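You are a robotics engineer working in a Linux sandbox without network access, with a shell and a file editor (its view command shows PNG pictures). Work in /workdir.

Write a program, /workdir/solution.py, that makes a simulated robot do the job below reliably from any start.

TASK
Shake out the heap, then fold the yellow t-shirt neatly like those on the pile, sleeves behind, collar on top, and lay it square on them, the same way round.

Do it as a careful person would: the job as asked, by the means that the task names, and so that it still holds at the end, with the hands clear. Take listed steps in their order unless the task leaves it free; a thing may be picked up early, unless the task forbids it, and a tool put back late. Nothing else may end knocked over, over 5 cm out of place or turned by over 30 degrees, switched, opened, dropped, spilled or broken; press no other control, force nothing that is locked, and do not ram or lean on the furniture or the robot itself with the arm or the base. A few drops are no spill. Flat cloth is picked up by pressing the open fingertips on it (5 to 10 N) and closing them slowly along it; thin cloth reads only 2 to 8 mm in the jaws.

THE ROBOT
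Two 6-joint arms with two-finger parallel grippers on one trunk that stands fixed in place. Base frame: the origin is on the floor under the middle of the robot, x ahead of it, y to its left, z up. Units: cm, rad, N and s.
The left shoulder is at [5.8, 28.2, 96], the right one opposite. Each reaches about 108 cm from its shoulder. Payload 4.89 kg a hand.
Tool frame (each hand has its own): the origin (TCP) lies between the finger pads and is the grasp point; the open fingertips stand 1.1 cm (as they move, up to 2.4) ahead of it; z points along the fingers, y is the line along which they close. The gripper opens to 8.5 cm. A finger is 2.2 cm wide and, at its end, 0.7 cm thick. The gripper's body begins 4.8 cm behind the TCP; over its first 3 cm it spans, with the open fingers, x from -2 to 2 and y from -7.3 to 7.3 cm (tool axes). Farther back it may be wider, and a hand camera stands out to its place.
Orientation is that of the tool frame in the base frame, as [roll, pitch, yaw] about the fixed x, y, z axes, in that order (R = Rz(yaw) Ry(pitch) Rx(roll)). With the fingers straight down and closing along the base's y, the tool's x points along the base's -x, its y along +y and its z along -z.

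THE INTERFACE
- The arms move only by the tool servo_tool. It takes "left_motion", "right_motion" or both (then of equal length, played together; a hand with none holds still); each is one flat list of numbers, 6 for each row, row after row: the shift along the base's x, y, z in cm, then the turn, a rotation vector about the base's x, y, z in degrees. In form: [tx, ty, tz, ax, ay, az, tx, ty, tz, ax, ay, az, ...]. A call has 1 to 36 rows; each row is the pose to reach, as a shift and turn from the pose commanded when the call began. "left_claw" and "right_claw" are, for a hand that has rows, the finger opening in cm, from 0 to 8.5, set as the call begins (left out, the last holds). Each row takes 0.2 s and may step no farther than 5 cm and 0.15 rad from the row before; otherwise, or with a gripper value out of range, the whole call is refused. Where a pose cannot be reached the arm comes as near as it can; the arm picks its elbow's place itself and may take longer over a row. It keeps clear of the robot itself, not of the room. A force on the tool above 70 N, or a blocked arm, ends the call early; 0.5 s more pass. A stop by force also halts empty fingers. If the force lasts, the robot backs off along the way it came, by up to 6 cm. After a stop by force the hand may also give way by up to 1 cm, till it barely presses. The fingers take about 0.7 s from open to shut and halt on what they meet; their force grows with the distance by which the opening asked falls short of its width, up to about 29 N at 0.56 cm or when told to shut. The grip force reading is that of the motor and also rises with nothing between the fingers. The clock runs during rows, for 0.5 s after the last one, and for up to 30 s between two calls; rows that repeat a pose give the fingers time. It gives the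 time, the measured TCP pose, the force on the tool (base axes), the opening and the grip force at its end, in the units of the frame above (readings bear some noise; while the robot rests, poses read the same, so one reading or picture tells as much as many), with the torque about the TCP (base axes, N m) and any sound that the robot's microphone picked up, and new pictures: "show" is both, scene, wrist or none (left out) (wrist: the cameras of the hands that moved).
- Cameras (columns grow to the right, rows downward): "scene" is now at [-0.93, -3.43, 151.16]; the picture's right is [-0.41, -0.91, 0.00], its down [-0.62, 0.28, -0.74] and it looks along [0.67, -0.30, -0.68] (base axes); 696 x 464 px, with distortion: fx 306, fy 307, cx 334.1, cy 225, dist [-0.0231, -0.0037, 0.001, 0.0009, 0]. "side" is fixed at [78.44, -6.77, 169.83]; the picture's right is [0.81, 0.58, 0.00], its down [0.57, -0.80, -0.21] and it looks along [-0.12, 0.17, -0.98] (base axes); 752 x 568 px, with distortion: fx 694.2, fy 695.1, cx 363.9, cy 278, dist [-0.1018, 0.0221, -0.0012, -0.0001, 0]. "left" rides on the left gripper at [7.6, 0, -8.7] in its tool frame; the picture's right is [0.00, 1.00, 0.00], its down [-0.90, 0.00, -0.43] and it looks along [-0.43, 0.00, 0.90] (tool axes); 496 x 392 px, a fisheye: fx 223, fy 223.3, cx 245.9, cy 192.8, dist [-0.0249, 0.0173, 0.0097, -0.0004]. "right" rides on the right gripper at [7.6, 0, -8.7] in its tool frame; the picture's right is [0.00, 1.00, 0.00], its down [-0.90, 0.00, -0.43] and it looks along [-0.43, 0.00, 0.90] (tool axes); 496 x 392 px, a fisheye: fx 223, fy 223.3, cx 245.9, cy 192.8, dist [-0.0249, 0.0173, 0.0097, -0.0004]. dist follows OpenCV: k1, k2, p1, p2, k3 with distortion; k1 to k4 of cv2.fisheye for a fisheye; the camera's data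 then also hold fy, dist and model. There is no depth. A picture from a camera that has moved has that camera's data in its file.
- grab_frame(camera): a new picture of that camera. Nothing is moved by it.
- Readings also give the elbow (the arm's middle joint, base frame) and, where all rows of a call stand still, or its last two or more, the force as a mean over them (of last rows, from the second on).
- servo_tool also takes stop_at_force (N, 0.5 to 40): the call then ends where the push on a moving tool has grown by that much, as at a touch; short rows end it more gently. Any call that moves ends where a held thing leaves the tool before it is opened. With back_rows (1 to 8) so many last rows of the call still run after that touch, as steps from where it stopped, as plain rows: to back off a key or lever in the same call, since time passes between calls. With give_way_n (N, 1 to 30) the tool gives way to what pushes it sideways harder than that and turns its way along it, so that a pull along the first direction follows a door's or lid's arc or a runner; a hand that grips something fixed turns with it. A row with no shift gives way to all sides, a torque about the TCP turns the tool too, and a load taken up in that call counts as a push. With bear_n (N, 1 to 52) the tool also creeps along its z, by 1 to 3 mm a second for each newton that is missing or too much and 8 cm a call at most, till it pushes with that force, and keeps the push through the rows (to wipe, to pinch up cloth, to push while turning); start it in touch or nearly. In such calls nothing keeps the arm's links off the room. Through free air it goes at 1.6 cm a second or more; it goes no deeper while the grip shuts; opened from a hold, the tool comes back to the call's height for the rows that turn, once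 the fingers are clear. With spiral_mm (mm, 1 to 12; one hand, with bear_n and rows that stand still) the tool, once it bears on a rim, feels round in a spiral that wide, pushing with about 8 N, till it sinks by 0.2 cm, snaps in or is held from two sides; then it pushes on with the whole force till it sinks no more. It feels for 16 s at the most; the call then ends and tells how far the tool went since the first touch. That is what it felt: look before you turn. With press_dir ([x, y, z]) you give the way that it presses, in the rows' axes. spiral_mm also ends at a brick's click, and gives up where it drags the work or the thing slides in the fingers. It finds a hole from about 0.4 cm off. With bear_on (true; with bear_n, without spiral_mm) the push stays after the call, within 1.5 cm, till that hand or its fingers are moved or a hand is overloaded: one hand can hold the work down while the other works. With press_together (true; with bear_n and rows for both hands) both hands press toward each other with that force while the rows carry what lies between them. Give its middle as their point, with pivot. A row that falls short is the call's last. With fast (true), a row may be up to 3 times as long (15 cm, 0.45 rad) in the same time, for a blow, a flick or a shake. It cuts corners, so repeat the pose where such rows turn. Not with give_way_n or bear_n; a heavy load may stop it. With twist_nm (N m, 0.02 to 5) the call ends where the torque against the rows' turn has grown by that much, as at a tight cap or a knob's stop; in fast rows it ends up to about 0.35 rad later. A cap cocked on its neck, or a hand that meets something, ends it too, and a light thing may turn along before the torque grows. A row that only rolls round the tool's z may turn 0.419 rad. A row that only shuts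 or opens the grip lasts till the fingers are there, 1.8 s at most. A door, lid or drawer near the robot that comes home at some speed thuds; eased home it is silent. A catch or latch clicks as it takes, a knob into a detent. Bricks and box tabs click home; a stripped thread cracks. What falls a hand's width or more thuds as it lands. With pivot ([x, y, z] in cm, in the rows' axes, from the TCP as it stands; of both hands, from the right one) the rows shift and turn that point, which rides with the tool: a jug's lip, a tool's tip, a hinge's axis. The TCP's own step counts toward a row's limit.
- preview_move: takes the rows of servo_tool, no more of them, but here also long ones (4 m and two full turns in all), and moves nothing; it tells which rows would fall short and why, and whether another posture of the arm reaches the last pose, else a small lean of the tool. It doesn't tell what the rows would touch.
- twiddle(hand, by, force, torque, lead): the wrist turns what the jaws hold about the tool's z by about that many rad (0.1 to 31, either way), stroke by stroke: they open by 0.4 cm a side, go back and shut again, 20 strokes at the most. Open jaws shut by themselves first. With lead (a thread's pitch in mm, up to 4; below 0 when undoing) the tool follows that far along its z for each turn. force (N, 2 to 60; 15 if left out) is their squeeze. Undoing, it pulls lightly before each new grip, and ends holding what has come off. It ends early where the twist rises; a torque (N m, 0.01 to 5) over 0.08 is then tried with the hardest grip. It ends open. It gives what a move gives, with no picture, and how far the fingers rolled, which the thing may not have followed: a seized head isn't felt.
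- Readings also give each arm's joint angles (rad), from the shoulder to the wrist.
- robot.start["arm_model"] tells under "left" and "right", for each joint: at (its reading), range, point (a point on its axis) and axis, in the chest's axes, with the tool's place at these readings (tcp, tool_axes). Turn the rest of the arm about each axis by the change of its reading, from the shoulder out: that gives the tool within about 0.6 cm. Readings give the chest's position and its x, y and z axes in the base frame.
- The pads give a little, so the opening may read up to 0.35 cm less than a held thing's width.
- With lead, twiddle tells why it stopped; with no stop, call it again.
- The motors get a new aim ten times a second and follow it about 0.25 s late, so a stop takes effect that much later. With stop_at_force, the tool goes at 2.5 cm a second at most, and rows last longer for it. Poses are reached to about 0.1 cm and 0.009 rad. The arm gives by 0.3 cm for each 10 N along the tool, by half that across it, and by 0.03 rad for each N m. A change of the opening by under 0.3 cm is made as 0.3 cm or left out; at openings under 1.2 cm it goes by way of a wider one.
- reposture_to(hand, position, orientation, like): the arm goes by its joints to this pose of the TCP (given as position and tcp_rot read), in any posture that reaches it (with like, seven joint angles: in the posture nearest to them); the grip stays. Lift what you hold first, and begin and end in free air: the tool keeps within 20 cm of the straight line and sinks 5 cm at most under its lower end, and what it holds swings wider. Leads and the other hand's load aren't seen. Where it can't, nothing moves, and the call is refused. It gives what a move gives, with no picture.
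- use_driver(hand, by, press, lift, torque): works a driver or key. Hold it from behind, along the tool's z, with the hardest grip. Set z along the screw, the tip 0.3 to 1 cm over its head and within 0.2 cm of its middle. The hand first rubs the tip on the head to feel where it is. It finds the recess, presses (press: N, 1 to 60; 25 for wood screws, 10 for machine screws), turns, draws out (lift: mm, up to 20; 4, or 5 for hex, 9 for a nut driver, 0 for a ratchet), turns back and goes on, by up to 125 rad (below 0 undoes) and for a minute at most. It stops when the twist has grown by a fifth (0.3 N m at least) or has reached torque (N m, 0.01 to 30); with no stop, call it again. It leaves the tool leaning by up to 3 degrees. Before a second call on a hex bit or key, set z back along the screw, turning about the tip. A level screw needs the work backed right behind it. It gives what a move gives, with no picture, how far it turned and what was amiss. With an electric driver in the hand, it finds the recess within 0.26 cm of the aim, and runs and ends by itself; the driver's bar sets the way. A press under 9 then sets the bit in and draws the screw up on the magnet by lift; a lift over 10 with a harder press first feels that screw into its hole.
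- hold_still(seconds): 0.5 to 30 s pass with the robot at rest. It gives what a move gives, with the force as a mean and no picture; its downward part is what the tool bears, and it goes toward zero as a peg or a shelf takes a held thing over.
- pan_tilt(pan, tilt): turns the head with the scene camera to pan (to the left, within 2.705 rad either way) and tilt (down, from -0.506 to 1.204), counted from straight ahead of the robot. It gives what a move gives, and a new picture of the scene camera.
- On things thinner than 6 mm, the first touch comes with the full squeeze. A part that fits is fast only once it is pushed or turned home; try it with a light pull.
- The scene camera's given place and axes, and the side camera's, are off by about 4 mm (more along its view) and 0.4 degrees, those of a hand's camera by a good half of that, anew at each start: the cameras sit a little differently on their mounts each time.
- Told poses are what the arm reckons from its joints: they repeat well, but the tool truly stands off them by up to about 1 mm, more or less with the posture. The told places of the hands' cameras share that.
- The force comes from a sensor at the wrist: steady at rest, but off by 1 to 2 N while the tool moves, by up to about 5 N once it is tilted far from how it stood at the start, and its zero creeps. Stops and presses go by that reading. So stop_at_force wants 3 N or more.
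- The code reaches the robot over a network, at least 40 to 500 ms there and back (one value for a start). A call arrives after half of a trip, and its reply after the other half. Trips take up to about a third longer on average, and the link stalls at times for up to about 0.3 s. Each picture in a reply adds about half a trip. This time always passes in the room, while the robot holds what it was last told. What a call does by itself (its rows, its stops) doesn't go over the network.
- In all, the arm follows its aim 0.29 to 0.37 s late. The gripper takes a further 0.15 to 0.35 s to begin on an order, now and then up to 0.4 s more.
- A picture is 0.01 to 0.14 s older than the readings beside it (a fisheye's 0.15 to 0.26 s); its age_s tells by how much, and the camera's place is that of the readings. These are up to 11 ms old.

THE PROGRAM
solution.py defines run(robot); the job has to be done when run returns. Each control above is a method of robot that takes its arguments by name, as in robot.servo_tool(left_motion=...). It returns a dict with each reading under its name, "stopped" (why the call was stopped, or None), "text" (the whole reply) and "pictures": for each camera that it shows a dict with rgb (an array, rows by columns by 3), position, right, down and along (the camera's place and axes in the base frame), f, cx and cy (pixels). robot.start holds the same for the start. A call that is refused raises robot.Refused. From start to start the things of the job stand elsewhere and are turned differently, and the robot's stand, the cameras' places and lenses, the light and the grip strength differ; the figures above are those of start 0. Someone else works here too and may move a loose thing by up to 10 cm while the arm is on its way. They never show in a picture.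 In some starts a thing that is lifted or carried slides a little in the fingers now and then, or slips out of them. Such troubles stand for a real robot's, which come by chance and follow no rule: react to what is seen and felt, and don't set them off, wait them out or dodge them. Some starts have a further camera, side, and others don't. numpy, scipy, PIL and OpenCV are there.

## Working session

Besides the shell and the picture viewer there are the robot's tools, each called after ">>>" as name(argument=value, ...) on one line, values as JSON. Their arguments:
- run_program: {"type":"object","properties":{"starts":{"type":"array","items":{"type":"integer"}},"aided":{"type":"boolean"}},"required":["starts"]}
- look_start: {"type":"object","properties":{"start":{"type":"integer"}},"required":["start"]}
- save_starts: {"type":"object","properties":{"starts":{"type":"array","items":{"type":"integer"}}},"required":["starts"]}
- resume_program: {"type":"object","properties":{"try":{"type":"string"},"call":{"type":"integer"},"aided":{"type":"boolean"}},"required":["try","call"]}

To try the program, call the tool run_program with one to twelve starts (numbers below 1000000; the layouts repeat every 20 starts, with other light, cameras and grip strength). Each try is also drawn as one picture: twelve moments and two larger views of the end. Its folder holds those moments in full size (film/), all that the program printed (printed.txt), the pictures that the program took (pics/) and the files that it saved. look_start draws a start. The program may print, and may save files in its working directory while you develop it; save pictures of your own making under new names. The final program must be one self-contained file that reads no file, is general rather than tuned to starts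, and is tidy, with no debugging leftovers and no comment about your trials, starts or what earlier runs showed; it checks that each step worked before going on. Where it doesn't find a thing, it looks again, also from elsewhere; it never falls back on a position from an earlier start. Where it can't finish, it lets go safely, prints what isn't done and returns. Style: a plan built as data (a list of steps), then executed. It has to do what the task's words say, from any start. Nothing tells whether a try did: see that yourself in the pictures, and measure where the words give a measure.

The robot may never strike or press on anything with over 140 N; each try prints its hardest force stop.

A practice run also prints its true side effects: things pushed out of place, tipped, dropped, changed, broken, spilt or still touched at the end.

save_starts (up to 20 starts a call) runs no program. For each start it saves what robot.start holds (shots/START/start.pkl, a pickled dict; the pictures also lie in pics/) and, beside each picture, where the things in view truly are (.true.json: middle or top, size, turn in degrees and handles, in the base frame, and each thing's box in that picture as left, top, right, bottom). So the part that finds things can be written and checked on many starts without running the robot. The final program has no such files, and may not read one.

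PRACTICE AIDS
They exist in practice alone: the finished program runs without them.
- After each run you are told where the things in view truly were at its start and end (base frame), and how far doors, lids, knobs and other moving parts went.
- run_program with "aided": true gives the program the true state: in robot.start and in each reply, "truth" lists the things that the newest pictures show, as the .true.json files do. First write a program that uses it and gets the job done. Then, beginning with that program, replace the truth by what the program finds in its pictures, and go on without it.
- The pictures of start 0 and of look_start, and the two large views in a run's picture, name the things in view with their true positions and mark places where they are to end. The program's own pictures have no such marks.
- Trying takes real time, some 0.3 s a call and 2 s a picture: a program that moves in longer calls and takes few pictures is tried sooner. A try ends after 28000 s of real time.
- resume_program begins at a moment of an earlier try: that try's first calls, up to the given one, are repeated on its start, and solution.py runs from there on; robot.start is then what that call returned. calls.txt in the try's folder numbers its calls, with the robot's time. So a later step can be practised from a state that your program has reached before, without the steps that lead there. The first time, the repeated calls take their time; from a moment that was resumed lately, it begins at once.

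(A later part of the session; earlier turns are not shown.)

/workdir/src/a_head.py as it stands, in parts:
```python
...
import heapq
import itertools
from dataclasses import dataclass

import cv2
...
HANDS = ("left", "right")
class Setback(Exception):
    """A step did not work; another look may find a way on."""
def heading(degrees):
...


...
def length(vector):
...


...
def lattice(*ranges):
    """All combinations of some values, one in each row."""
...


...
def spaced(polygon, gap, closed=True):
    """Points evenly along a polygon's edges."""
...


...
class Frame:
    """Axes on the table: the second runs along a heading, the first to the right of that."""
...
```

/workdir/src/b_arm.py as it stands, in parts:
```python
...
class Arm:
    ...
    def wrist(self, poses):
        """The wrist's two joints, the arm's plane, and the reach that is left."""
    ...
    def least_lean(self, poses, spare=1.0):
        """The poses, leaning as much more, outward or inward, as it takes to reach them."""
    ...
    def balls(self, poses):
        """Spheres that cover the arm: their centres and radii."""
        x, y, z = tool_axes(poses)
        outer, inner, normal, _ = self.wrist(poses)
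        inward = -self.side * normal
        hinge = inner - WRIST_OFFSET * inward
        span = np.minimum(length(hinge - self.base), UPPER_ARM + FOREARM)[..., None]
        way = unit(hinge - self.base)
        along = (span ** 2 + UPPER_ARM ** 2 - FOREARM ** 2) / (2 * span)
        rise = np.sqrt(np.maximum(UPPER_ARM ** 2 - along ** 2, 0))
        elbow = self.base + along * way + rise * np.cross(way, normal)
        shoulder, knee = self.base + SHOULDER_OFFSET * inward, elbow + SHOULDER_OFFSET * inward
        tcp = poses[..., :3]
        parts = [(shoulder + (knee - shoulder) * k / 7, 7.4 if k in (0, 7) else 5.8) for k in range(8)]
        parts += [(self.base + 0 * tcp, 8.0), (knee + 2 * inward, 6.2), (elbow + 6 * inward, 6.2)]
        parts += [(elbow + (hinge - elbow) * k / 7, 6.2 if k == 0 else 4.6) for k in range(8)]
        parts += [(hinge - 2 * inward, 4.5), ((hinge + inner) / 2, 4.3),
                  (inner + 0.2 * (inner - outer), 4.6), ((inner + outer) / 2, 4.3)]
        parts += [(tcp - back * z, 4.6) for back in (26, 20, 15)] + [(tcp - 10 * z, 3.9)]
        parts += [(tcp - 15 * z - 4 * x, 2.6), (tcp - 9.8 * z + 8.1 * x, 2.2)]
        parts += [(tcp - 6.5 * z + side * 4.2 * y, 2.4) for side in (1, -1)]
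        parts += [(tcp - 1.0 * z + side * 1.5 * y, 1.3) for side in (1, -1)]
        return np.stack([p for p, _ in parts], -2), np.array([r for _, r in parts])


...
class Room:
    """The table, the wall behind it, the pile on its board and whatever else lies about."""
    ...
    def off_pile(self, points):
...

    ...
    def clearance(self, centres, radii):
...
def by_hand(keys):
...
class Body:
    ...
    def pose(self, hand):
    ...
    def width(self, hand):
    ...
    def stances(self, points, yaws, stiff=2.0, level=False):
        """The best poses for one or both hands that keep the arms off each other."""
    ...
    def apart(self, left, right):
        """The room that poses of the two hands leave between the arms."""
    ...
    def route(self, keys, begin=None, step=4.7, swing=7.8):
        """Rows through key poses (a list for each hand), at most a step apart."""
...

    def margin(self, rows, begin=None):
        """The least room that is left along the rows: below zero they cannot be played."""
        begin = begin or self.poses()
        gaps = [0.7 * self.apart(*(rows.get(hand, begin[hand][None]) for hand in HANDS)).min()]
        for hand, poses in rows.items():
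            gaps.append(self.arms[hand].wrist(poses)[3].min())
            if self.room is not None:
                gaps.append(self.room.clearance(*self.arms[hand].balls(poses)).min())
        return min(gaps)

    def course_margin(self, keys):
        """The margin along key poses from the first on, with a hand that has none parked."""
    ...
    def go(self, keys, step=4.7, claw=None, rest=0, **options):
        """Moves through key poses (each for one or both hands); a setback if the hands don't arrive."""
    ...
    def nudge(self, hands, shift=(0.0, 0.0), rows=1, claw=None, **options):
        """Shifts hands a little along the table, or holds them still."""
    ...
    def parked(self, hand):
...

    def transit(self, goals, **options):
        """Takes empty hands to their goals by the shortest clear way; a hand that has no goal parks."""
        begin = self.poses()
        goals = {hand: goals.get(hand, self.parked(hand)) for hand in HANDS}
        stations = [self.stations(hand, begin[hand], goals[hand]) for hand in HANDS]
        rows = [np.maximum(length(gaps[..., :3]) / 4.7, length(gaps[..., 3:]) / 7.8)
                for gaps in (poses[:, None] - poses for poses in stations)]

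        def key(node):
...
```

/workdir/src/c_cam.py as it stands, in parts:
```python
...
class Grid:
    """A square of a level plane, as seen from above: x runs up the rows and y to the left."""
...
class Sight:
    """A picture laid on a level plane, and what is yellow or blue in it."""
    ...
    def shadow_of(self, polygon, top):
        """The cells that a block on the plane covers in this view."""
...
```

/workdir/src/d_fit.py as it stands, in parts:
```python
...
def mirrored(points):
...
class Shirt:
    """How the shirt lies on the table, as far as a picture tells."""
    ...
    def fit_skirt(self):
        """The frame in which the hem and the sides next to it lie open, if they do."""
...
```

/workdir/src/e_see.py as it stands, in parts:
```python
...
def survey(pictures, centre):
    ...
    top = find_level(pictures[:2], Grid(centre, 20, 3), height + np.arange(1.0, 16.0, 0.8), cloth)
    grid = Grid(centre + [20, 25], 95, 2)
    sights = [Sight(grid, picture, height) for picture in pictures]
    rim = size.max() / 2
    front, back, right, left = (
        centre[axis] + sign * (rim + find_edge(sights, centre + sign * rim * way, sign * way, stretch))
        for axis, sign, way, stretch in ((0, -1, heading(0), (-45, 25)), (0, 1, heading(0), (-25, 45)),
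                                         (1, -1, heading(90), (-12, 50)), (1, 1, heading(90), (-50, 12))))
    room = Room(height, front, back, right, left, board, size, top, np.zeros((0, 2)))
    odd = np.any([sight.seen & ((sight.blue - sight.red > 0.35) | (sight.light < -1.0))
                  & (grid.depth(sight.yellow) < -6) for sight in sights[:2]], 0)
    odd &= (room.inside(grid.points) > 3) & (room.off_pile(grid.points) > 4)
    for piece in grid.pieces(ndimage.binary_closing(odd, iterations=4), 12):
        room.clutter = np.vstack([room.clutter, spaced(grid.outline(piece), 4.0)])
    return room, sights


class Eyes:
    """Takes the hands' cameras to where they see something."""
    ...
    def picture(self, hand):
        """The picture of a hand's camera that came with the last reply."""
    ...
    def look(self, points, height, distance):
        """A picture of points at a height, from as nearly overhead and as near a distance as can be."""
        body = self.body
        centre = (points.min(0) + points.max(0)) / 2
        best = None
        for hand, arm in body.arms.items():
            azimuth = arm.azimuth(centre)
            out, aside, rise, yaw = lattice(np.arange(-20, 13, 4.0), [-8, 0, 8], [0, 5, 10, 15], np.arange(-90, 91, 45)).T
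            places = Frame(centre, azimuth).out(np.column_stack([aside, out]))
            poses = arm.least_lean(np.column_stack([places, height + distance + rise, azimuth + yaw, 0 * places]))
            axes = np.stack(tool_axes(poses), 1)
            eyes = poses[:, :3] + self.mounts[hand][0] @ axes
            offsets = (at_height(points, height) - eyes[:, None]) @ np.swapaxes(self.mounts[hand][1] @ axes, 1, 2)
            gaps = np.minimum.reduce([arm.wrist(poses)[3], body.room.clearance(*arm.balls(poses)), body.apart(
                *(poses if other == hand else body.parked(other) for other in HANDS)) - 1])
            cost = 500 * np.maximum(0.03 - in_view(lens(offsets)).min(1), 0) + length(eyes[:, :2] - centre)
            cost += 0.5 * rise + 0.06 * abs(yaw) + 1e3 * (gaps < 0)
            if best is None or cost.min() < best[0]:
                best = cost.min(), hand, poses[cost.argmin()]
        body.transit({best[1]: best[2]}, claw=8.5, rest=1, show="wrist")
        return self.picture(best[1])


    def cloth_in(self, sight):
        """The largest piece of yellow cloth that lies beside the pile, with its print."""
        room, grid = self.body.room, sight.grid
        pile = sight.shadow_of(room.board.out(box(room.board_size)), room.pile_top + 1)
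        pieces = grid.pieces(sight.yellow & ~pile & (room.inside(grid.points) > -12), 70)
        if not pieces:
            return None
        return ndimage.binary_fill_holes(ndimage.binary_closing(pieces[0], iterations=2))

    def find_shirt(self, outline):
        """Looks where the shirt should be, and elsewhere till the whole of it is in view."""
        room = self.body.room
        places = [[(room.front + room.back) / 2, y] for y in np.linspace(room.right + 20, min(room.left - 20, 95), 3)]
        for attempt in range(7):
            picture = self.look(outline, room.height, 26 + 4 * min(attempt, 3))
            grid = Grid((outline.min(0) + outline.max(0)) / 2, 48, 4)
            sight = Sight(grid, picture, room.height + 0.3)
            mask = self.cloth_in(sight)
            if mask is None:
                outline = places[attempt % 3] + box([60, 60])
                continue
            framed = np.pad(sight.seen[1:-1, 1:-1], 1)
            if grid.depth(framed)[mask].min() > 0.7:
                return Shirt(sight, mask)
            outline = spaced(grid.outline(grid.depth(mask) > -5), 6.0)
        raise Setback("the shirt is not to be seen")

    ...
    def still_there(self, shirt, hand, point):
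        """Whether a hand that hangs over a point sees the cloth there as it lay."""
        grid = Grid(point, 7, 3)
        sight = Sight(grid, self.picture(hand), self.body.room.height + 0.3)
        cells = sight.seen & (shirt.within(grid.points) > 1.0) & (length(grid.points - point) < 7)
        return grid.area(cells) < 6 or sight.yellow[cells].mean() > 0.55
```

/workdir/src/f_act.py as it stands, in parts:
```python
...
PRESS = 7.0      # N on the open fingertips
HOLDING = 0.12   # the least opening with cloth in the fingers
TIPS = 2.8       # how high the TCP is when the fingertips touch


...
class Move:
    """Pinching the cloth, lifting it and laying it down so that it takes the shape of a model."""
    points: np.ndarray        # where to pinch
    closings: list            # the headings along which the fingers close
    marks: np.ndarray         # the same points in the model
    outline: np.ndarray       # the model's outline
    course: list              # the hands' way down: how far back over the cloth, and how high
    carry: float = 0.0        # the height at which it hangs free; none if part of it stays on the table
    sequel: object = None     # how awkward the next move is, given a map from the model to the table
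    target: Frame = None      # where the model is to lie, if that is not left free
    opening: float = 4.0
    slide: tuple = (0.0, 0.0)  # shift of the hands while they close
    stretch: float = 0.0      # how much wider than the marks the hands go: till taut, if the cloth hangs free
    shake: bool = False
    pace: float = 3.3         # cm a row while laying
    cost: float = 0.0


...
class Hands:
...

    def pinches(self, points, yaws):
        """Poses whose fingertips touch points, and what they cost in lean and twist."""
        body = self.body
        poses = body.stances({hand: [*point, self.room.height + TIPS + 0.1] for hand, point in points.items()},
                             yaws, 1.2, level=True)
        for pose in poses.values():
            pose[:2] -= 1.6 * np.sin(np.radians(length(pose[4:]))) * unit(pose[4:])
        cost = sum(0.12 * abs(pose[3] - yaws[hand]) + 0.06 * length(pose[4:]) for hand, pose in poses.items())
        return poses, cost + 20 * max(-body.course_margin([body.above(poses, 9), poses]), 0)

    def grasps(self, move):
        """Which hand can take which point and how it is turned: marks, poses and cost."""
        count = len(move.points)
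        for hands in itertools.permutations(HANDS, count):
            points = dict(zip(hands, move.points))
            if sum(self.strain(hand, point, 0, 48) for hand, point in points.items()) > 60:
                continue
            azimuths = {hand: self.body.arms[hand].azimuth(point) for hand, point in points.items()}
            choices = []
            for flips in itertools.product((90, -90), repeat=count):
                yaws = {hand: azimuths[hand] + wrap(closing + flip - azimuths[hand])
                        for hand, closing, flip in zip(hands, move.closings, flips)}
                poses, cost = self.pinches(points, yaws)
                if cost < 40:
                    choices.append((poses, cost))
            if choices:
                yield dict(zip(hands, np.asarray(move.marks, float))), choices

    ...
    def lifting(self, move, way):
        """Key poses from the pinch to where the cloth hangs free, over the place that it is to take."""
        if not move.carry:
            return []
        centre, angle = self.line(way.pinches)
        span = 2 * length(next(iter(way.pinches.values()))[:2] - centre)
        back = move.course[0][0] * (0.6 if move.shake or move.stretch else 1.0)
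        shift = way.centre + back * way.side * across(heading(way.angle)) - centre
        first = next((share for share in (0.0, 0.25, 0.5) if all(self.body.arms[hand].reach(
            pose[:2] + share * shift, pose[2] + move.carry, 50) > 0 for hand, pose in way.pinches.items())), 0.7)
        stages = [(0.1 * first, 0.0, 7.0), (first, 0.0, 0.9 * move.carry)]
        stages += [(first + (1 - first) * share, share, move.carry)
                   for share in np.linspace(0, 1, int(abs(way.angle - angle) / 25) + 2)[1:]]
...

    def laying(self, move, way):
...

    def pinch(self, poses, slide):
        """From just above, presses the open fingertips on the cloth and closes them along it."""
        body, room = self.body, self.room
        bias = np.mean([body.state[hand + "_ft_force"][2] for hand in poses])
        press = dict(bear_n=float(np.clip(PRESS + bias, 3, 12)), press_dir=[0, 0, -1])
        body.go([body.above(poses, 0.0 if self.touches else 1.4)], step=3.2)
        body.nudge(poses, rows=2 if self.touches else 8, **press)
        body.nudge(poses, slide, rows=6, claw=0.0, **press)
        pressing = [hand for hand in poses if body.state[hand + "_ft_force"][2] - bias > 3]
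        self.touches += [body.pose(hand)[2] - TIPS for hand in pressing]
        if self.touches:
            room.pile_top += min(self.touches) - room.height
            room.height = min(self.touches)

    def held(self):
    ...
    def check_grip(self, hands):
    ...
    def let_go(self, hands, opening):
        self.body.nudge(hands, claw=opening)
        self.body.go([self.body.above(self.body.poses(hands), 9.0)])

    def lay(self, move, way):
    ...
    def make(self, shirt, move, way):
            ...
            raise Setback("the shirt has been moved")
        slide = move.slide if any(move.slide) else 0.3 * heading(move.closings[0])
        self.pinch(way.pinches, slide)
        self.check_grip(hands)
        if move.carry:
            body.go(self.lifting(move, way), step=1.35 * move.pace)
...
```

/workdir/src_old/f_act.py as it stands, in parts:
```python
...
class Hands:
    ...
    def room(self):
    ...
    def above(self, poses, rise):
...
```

```bash
cd /workdir; cp -r src src_009; python3 - <<'E'
import re
def sub(f,a,b,n=1):
    s=open(f).read(); assert s.count(a)>=1,(f,a); open(f,'w').write(s.replace(a,b,n))
f='src/b_arm.py'
sub(f,"7.4 if k in (0, 7) else 5.8) for k in range(8)]","{0: 8.8, 7: 7.4}.get(k, 7.2)) for k in range(8)]")
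sub(f,"(self.base + 0 * tcp, 8.0)","(self.base + 0 * tcp, 9.0)")
sub(f,"(tcp - 9.8 * z + 8.1 * x, 2.2)","(tcp - 9.8 * z + 8.1 * x, 3.2)")
sub(f,'''    def margin(self, rows, begin=None):
        """The least room that is left along the rows: below zero they cannot be played."""
        begin = begin or self.poses()
        gaps = [0.7 * self.apart(*(rows.get(hand, begin[hand][None]) for hand in HANDS)).min()]''','''    def margin(self, rows, begin=None, caution=0.0):
        """The least room that is left along the rows: below zero they cannot be played."""
        begin = begin or self.poses()
        gaps = [0.7 * (self.apart(*(rows.get(hand, begin[hand][None]) for hand in HANDS)).min() - caution)]''')
s=open(f).read(); i=s.index("    def transit(self")
s=s[:i]+'''    def way_to(self, goals, caution):
        """Key poses that take both hands to their goals by the shortest clear way."""
        begin = self.poses()
        stations = [self.stations(hand, begin[hand], goals[hand]) for hand in HANDS]
        rows = [np.maximum(length(gaps[..., :3]) / 4.7, length(gaps[..., 3:]) / 7.8)
                for gaps in (poses[:, None] - poses for poses in stations)]

        def key(node):
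            return {hand: poses[k] for hand, poses, k in zip(HANDS, stations, node)}

        def time(a, b):
            return 1 + max(rows[0][a[0], b[0]], rows[1][a[1], b[1]])

        def squeeze_between(a, b):
            margin = self.margin(self.route(by_hand([key(b)]), key(a)), key(a), caution)
            given = [self.margin({}, key(end), caution) for end in {a, b} & {(0, 0), goal}]
            return max(min([0.0, *given]) - margin - 0.2, 0)

        nodes, goal = set(itertools.product(range(len(stations[0])), repeat=2)), (1, 1)
        queue = [(0.0, 0.0, [(0, 0)], 0.0)]
        while True:
            guess, cost, path, squeeze = heapq.heappop(queue)
            if path[-1] not in nodes:
                continue
            if squeeze < 0:
                squeeze = squeeze_between(*path[-2:])
                heapq.heappush(queue, (guess + 60 * squeeze, cost + 60 * squeeze, path, squeeze))
            elif squeeze > 1.5 + caution:
                raise Setback("there is no clear way for the arms")
            elif path[-1] == goal:
                break
            else:
                nodes.remove(path[-1])
                for node in nodes:
                    reached = cost + time(path[-1], node)
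                    heapq.heappush(queue, (reached + time(node, goal) - (node == goal), reached, path + [node], -1.0))
        keys = [begin]
        for poses in (*map(key, path), goals):
            if max(abs(poses[hand] - keys[-1][hand]).max() for hand in HANDS) > 0.3:
                keys.append(poses)
        return keys[1:] or [goals]

    def part(self):
        """Moves the arms a little off each other."""
        shifts = np.pad(lattice([-6, 0, 6], [-6, 0, 6], [1.5, 5]), ((0, 0), (0, 3)))
        trials, cramped = [], []
        for hand, arm in self.arms.items():
            trials.append(arm.least_lean(self.pose(hand) + shifts))
            gaps = [arm.wrist(trials[-1])[3]] + [room.clearance(*arm.balls(trials[-1])) for room in [self.room] if room]
            cramped.append(-np.min(gaps, 0).clip(None, 0))
        merit = self.apart(trials[0][:, None], trials[1][None]) - 20 * np.add.outer(*cramped)
        best = np.unravel_index(merit.argmax(), merit.shape)
        with suppress(Setback):
            self.go([{hand: poses[k] for hand, poses, k in zip(HANDS, trials, best)}])

    def transit(self, goals, **options):
        """Takes the hands to their goals, by a wider way if the first is blocked; one that has no goal parks."""
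        goals = {hand: goals.get(hand, self.parked(hand)) for hand in HANDS}
        for caution in (0.0, 3.0):
            with suppress(Setback):
                return self.go(self.way_to(goals, caution), **options)
            self.part()
        raise Setback("there is no clear way for the arms")
'''
open(f,'w').write(s)
sub('src/a_head.py',"import itertools\n","import itertools\nfrom contextlib import suppress\n")
E
grep -n "margin" src/*.py | head -30
```

```text
src/b_arm.py:219:    def margin(self, rows, begin=None, caution=0.0):
src/b_arm.py:229:    def course_margin(self, keys):
src/b_arm.py:230:        """The margin along key poses from the first on, with a hand that has none parked."""
src/b_arm.py:232:        return self.margin(self.route(by_hand(keys), begin, step=7.0, swing=15.0), begin)
src/b_arm.py:300:            margin = self.margin(self.route(by_hand([key(b)]), key(a)), key(a), caution)
src/b_arm.py:301:            given = [self.margin({}, key(end), caution) for end in {a, b} & {(0, 0), goal}]
src/b_arm.py:302:            return max(min([0.0, *given]) - margin - 0.2, 0)
src/f_act.py:107:        return poses, cost + 20 * max(-body.course_margin([body.above(poses, 9), poses]), 0)
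src/f_act.py:184:            margin = self.body.course_margin([way.pinches, *self.lifting(move, way), *self.laying(move, way)])
src/f_act.py:185:            cost += 25 * max(-margin, 0)
src/f_act.py:186:            if margin > -1.2 and (best is None or cost < best[0]):
src/f_act.py:229:            if self.body.margin(rows) > -1.0:
```

```bash
cd /workdir; python3 - <<'E'
def sub(f,a,b,n=1):
    s=open(f).read(); assert s.count(a)>=1,(f,a); open(f,'w').write(s.replace(a,b,n))
f='src/f_act.py'
sub(f,"HOLDING = 0.12   # the least opening with cloth in the fingers\n","HOLDING = 0.12   # the least opening with cloth in the fingers\nSTACK = 0.52     # the least opening with all layers of a folded strip in them\n")
sub(f,'''    opening: float = 4.0
''','''    level: float = 0.0        # how high above the table the cloth lies
    opening: float = 4.0
    stacked: bool = False     # whether the layers under the top one must be in the fingers too
''')
sub(f,'''    def pinches(self, points, yaws):
        """Poses whose fingertips touch points, and what they cost in lean and twist."""
        body = self.body
        poses = body.stances({hand: [*point, self.room.height + TIPS + 0.1] for hand, point in points.items()},
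                             yaws, 1.2, level=True)''','''    def pinches(self, points, yaws, level):
        """Poses whose fingertips touch points, and what they cost in lean and twist."""
        body, height = self.body, self.room.height + level + TIPS + 0.1
        poses = body.stances({hand: [*point, height] for hand, point in points.items()}, yaws, 1.2, level=True)''')
sub(f,"poses, cost = self.pinches(points, yaws)","poses, cost = self.pinches(points, yaws, move.level)")
sub(f,"stages = [(0.1 * first, 0.0, 7.0), (first, 0.0, 0.9 * move.carry)]","stages = [(0.1 * first, 0.0, move.level + 7.0), (first, 0.0, 0.9 * move.carry)]")
sub(f,'''            margin = self.body.course_margin([way.pinches, *self.lifting(move, way), *self.laying(move, way)])
''','''            keys = [way.pinches, *self.lifting(move, way), *self.laying(move, way)]
            margin = self.body.course_margin([*keys, self.body.above(keys[-1], 9.0)])
''')
sub(f,'''    def pinch(self, poses, slide):
        """From just above, presses the open fingertips on the cloth and closes them along it."""
        body, room = self.body, self.room
        bias = np.mean([body.state[hand + "_ft_force"][2] for hand in poses])
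        press = dict(bear_n=float(np.clip(PRESS + bias, 3, 12)), press_dir=[0, 0, -1])
        body.go([body.above(poses, 0.0 if self.touches else 1.4)], step=3.2)
        body.nudge(poses, rows=2 if self.touches else 8, **press)
        body.nudge(poses, slide, rows=6, claw=0.0, **press)
        pressing = [hand for hand in poses if body.state[hand + "_ft_force"][2] - bias > 3]
        self.touches += [body.pose(hand)[2] - TIPS for hand in pressing]
        if self.touches:
            room.pile_top += min(self.touches) - room.height
            room.height = min(self.touches)
''','''    def pinch(self, move, poses, force):
        """From just above, presses the open fingertips on the cloth and closes them along it."""
        body, room = self.body, self.room
        bias = np.mean([body.state[hand + "_ft_force"][2] for hand in poses])
        press = dict(bear_n=float(np.clip(force + bias, 3, 12)), press_dir=[0, 0, -1])
        known = self.touches and not move.level
        body.go([body.above(poses, 0.0 if known else 1.4)], step=3.2)
        body.nudge(poses, rows=2 if known else 8, **press)
        body.nudge(poses, move.slide if any(move.slide) else 0.3 * heading(move.closings[0]), rows=6, claw=0.0, **press)
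        pressing = [hand for hand in poses if body.state[hand + "_ft_force"][2] - bias > 3]
        self.touches += [body.pose(hand)[2] - TIPS for hand in pressing]
        if self.touches:
            room.pile_top += min(self.touches) - room.height
            room.height = min(self.touches)

    def bite_deeper(self, move, poses):
        """Lifted a little, the pinched cloth draws the layers under it into a ridge; the fingers take that anew."""
        body = self.body
        for bite, rise in enumerate((3.0, 1.7)):
            body.go([body.above(poses, rise)], step=1.5)
            if bite and min(body.width(hand) for hand in poses) > STACK:
                return
            body.nudge(poses, claw=move.opening - 0.5)
            self.pinch(move, poses, PRESS - 2)
''')
sub(f,"if self.body.margin(rows) > -1.0:","if self.body.margin(rows) > -0.5:")
sub(f,'''        self.body.go([self.body.above(self.body.poses(hands), 9.0)])
''','''        with suppress(Setback):
            self.body.go([self.body.above(self.body.poses(hands), 9.0)])
''')
sub(f,'''        slide = move.slide if any(move.slide) else 0.3 * heading(move.closings[0])
        self.pinch(way.pinches, slide)
        self.check_grip(hands)
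''','''        self.pinch(move, way.pinches, PRESS)
        if move.stacked:
            self.bite_deeper(move, way.pinches)
        self.check_grip(hands)
''')
f='src/e_see.py'
sub(f,"room = Room(height, front, back, right, left, board, size, top, np.zeros((0, 2)))","room = Room(height, front, back, right, left, board, size, top + 1.2, np.zeros((0, 2)))")
sub(f,"        return self.picture(best[1])\n\n\n","        return self.picture(best[1])\n\n")
sub(f,"pile = sight.shadow_of(room.board.out(box(room.board_size)), room.pile_top + 1)","pile = sight.shadow_of(room.board.out(box(room.board_size)), room.pile_top)")
sub(f,"sight = Sight(grid, picture, room.height + 0.3)\n            mask","sight = Sight(grid, picture, room.height + 0.9)\n            mask")
sub(f,"self.body.room.height + 0.3)","self.body.room.height + 0.9)")
E
python3 - <<'E'
import os,glob,pickle
os.chdir('/workdir/tmp'); exec(open('/workdir/devx.py').read())
for f in sorted(glob.glob('/workdir/runs/009_*/*_look.pkl')):
    d=pickle.load(open(f,'rb')); r=dict(d['room']); r['board']=Frame(r['board']['origin'],r['board']['yaw']); r['pile_top']+=1.2
    room=Room(**r); half=d['size']/d['scale']/2; sight=Sight(Grid(d['corner']-half,half,d['scale']),d['picture'],room.height+0.9)
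    class B: pass
    e=Eyes.__new__(Eyes); e.body=B(); e.body.room=room; s=Shirt(sight,e.cloth_in(sight))
    off=room.off_pile(sight.grid.points[sight.azure]); moved=((off>2.5)&(off<12)).sum()/16
    if s.area<700: continue
    frame=None
    edges = mirrored(spaced([(0.5, 0), (HALF_WIDTH, 0), (HALF_WIDTH, 20)], 1.5, False))
    a=s.area; s.area=2000; 
    import core_dummy if False else None
E
```

```text
  File "<stdin>", line 13
    import core_dummy if False else None
                      ^^
SyntaxError: invalid syntax
```

```bash
cd /workdir; cat > tmp/ev.py <<'E'
import os,glob,pickle,sys
os.chdir('/workdir/tmp'); exec(open('/workdir/devx.py').read())
_r=refine; last=[]
def refine(*a):
    r=_r(*a); last.append(r); return r
def load(f,old=False):
    d=pickle.load(open(f,'rb')); r=dict(d['room']); r['board']=Frame(r['board']['origin'],r['board']['yaw']); r['pile_top']+=1.2*old
    room=Room(**r); half=d['size']/d['scale']/2; sight=Sight(Grid(d['corner']-half,half,d['scale']),d['picture'],room.height+0.9)
    class B: pass
    e=Eyes.__new__(Eyes); e.body=B(); e.body.room=room; return Shirt(sight,e.cloth_in(sight)),room,d
if __name__=='__main__':
  for f in sorted(glob.glob('/workdir/runs/%s/*_look.pkl'%sys.argv[1])):
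    last.clear(); s,room,d=load(f,'/009_' in f); sight=s.sight
    off=room.off_pile(sight.grid.points[sight.azure]); moved=((off>2.5)&(off<12)).sum()/16
    if s.area<700:
        if moved>1: print(f,'moved',moved)
        continue
    fr='' if not last else 'front %.1f miss %.2f skew %.2f %.2f'%(last[0][0][3],abs(last[0][1]).mean(),*last[0][0][4:])
    sk=s.fit_skirt()
    print(f.split('start')[1][:-9],'%4d'%s.area,'az%d'%moved,'P' if s.print is not None else '-','skirt %.2f %s'%(abs(last[-1][1]).clip(0,4).mean(),'Y' if sk else 'n'),fr,'FLAT' if s.flat else '',*([(e[0].round(1).tolist(),round(float(e[1]),1)) for e in map(s.edge,SIDES)] if s.front else []))
E
python3 tmp/ev.py '009_*'
```

```text
200/03  966 az0 - skirt 1.07 n  
200/04 1079 az0 - skirt 1.35 n  
200/05 1240 az0 - skirt 0.19 Y  
207/07 1134 az0 - skirt 1.34 n  
207/08 1308 az0 - skirt 0.10 Y  
207/09 1667 az0 P skirt 0.33 Y front 48.0 miss 0.31 skew -0.08 -0.02 FLAT ([14.1, 21.3], 6.9) ([17.9, 21.6], 3.8)
207/10 1250 az0 P skirt 1.81 n front 49.7 miss 0.51 skew 0.12 -0.02  ([13.4, 23.0], 8.1) ([8.9, 9.0], 0.5)
221/03 1085 az0 - skirt 0.20 Y  
221/04 1411 az0 P skirt 0.48 Y front 41.2 miss 0.31 skew 0.10 -0.19  ([17.5, 19.0], 2.3) ([12.4, 24.2], 2.6)
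221/05 1415 az0 P skirt 0.47 Y front 41.3 miss 0.31 skew 0.12 -0.16  ([18.2, 18.5], 2.2) ([11.6, 25.1], 2.7)
221/06 1411 az0 P skirt 0.48 Y front 41.2 miss 0.33 skew 0.08 -0.20  ([17.0, 19.5], 2.2) ([12.9, 23.6], 2.6)
221/07 1319 az0 - skirt 0.96 n  
221/08 1216 az0 - skirt 0.15 Y  
221/09 1566 az0 P skirt 0.64 Y front 48.1 miss 0.18 skew -0.16 -0.03 FLAT ([13.1, 18.0], 6.3) ([18.1, 21.4], 4.7)
221/10 1455 az0 P skirt 1.19 Y front 49.1 miss 0.10 skew -0.01 0.00 FLAT ([15.1, 8.5], 0.4) ([14.8, 23.6], 6.0)
228/03  981 az0 - skirt 0.46 n  
242/03 1329 az0 - skirt 1.48 n  
242/04 1461 az0 P skirt 0.96 Y front 43.4 miss 0.24 skew -0.05 0.19  ([15.3, 21.6], 1.1) ([13.6, 20.3], 4.5)
242/05 1594 az0 P skirt 0.45 Y front 47.0 miss 0.12 skew -0.03 0.04 FLAT ([16.1, 23.6], 4.9) ([15.2, 17.3], 2.0)
242/06 1356 az0 P skirt 1.47 n front 48.7 miss 0.13 skew 0.06 0.01 FLAT ([15.2, 24.6], 5.3) ([9.4, 9.8], 0.3)
242/07  937 az0 P skirt 1.88 n front 49.3 miss 0.21 skew -0.03 0.04 FLAT ([10.4, 8.4], 0.3) ([9.8, 10.0], 0.3)
249/03  709 az0 - skirt 1.38 n  
249/04  888 az0 - skirt 1.06 n  
249/05 1083 az0 - skirt 1.33 n  
249/06  733 az0 - skirt 1.67 n  
249/07 1172 az0 - skirt 1.27 n  
249/08 1304 az0 - skirt 0.17 Y  
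249/09 1578 az0 - skirt 0.58 Y  
263/04  773 az0 - skirt 1.29 n  
263/05 1039 az0 - skirt 1.24 n  
263/06  707 az0 - skirt 1.25 n  
263/07 1125 az0 - skirt 1.24 n  
263/08 1226 az0 - skirt 0.30 Y  
271/07 1258 az0 - skirt 0.21 Y  
271/08 1658 az0 P skirt 0.12 Y front 47.7 miss 0.10 skew -0.00 0.01 FLAT ([16.7, 20.3], 2.5) ([16.2, 20.7], 4.8)
271/09 1339 az0 P skirt 1.46 n front 48.9 miss 0.13 skew -0.06 0.01 FLAT ([10.3, 9.2], 0.2) ([15.3, 22.8], 5.6)
284/03 1070 az0 - skirt 0.47 n  
284/04 1641 az0 P skirt 0.24 Y front 47.1 miss 0.09 skew 0.03 -0.06 FLAT ([16.2, 20.4], 4.3) ([17.2, 20.2], 1.8)
284/05 1340 az0 P skirt 1.63 n front 48.3 miss 0.11 skew -0.12 0.02 FLAT ([11.9, 9.6], 0.3) ([16.5, 20.5], 3.2)
284/06  924 az0 P skirt 1.88 n front 49.4 miss 0.14 skew 0.01 -0.02 FLAT ([12.2, 9.6], 0.5) ([7.8, 8.4], 0.3)
284/07 1340 az0 P skirt 1.58 n front 49.1 miss 0.09 skew -0.07 -0.04 FLAT ([11.0, 9.6], 0.4) ([16.2, 21.0], 3.8)
284/08  919 az0 P skirt 1.88 n front 49.3 miss 0.24 skew 0.03 -0.03 FLAT ([12.6, 8.9], 0.4) ([7.7, 8.6], 0.4)
284/09 1254 az0 P skirt 1.85 n front 49.3 miss 0.32 skew 0.17 0.01 FLAT ([14.8, 21.8], 8.0) ([10.4, 7.5], 0.3)
284/10  842 az0 P skirt 2.87 n front 50.3 miss 0.31 skew 0.03 0.08 FLAT ([6.3, 10.5], 0.7) ([10.3, 6.8], 0.5)
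284/11 1299 az0 P skirt 1.97 n front 46.7 miss 0.28 skew -0.07 -0.05 FLAT ([9.2, 17.3], 2.5) ([12.8, 20.5], 2.6)
292/06  706 az0 - skirt 1.62 n  
292/07 1154 az0 - skirt 1.28 n  
292/08 1292 az0 - skirt 0.18 Y  
292/09 1591 az0 P skirt 0.11 Y front 45.8 miss 0.13 skew 0.00 -0.01 FLAT ([15.9, 20.3], 1.3) ([17.0, 19.9], 1.0)
305/03 1228 az0 - skirt 0.28 Y  
305/04 1495 az0 P skirt 0.94 Y front 47.0 miss 0.23 skew -0.26 -0.01  ([11.4, 22.9], 8.3) ([17.4, 18.0], 7.9)
305/05 1528 az0 P skirt 0.94 Y front 47.8 miss 0.30 skew -0.25 0.01  ([11.1, 23.3], 8.3) ([18.0, 17.6], 8.6)
305/06 1552 az0 P skirt 1.22 Y front 48.0 miss 0.21 skew -0.20 0.00 FLAT ([10.8, 24.6], 7.4) ([17.7, 18.0], 7.9)
305/07 1236 az0 P skirt 1.57 n front 48.8 miss 0.37 skew 0.14 -0.02  ([17.7, 19.8], 6.1) ([7.9, 9.2], 1.0)
305/08 1270 az0 - skirt 1.26 n  
305/09 1258 az0 - skirt 1.27 n  
317/03 1115 az0 - skirt 0.19 Y  
317/04 1397 az0 P skirt 0.36 Y front 40.6 miss 0.29 skew 0.13 -0.37  ([15.9, 19.5], 4.2) ([14.4, 23.4], 3.5)
317/05 1482 az0 P skirt 0.34 Y front 44.7 miss 0.16 skew -0.14 -0.12  ([12.2, 23.0], 4.9) ([19.8, 16.7], 4.9)
317/06 1233 az0 P skirt 1.30 n front 48.3 miss 0.19 skew 0.14 -0.04 FLAT ([14.7, 22.0], 7.2) ([7.4, 10.9], 0.5)
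317/07 1277 az0 P skirt 1.84 n front 49.6 miss 0.39 skew -0.10 -0.00  ([11.2, 9.2], 0.3) ([13.4, 21.2], 7.9)
317/08 1311 az0 P skirt 1.64 n front 49.6 miss 0.47 skew -0.04 -0.00  ([10.7, 9.0], 0.7) ([16.0, 21.0], 8.9)
```

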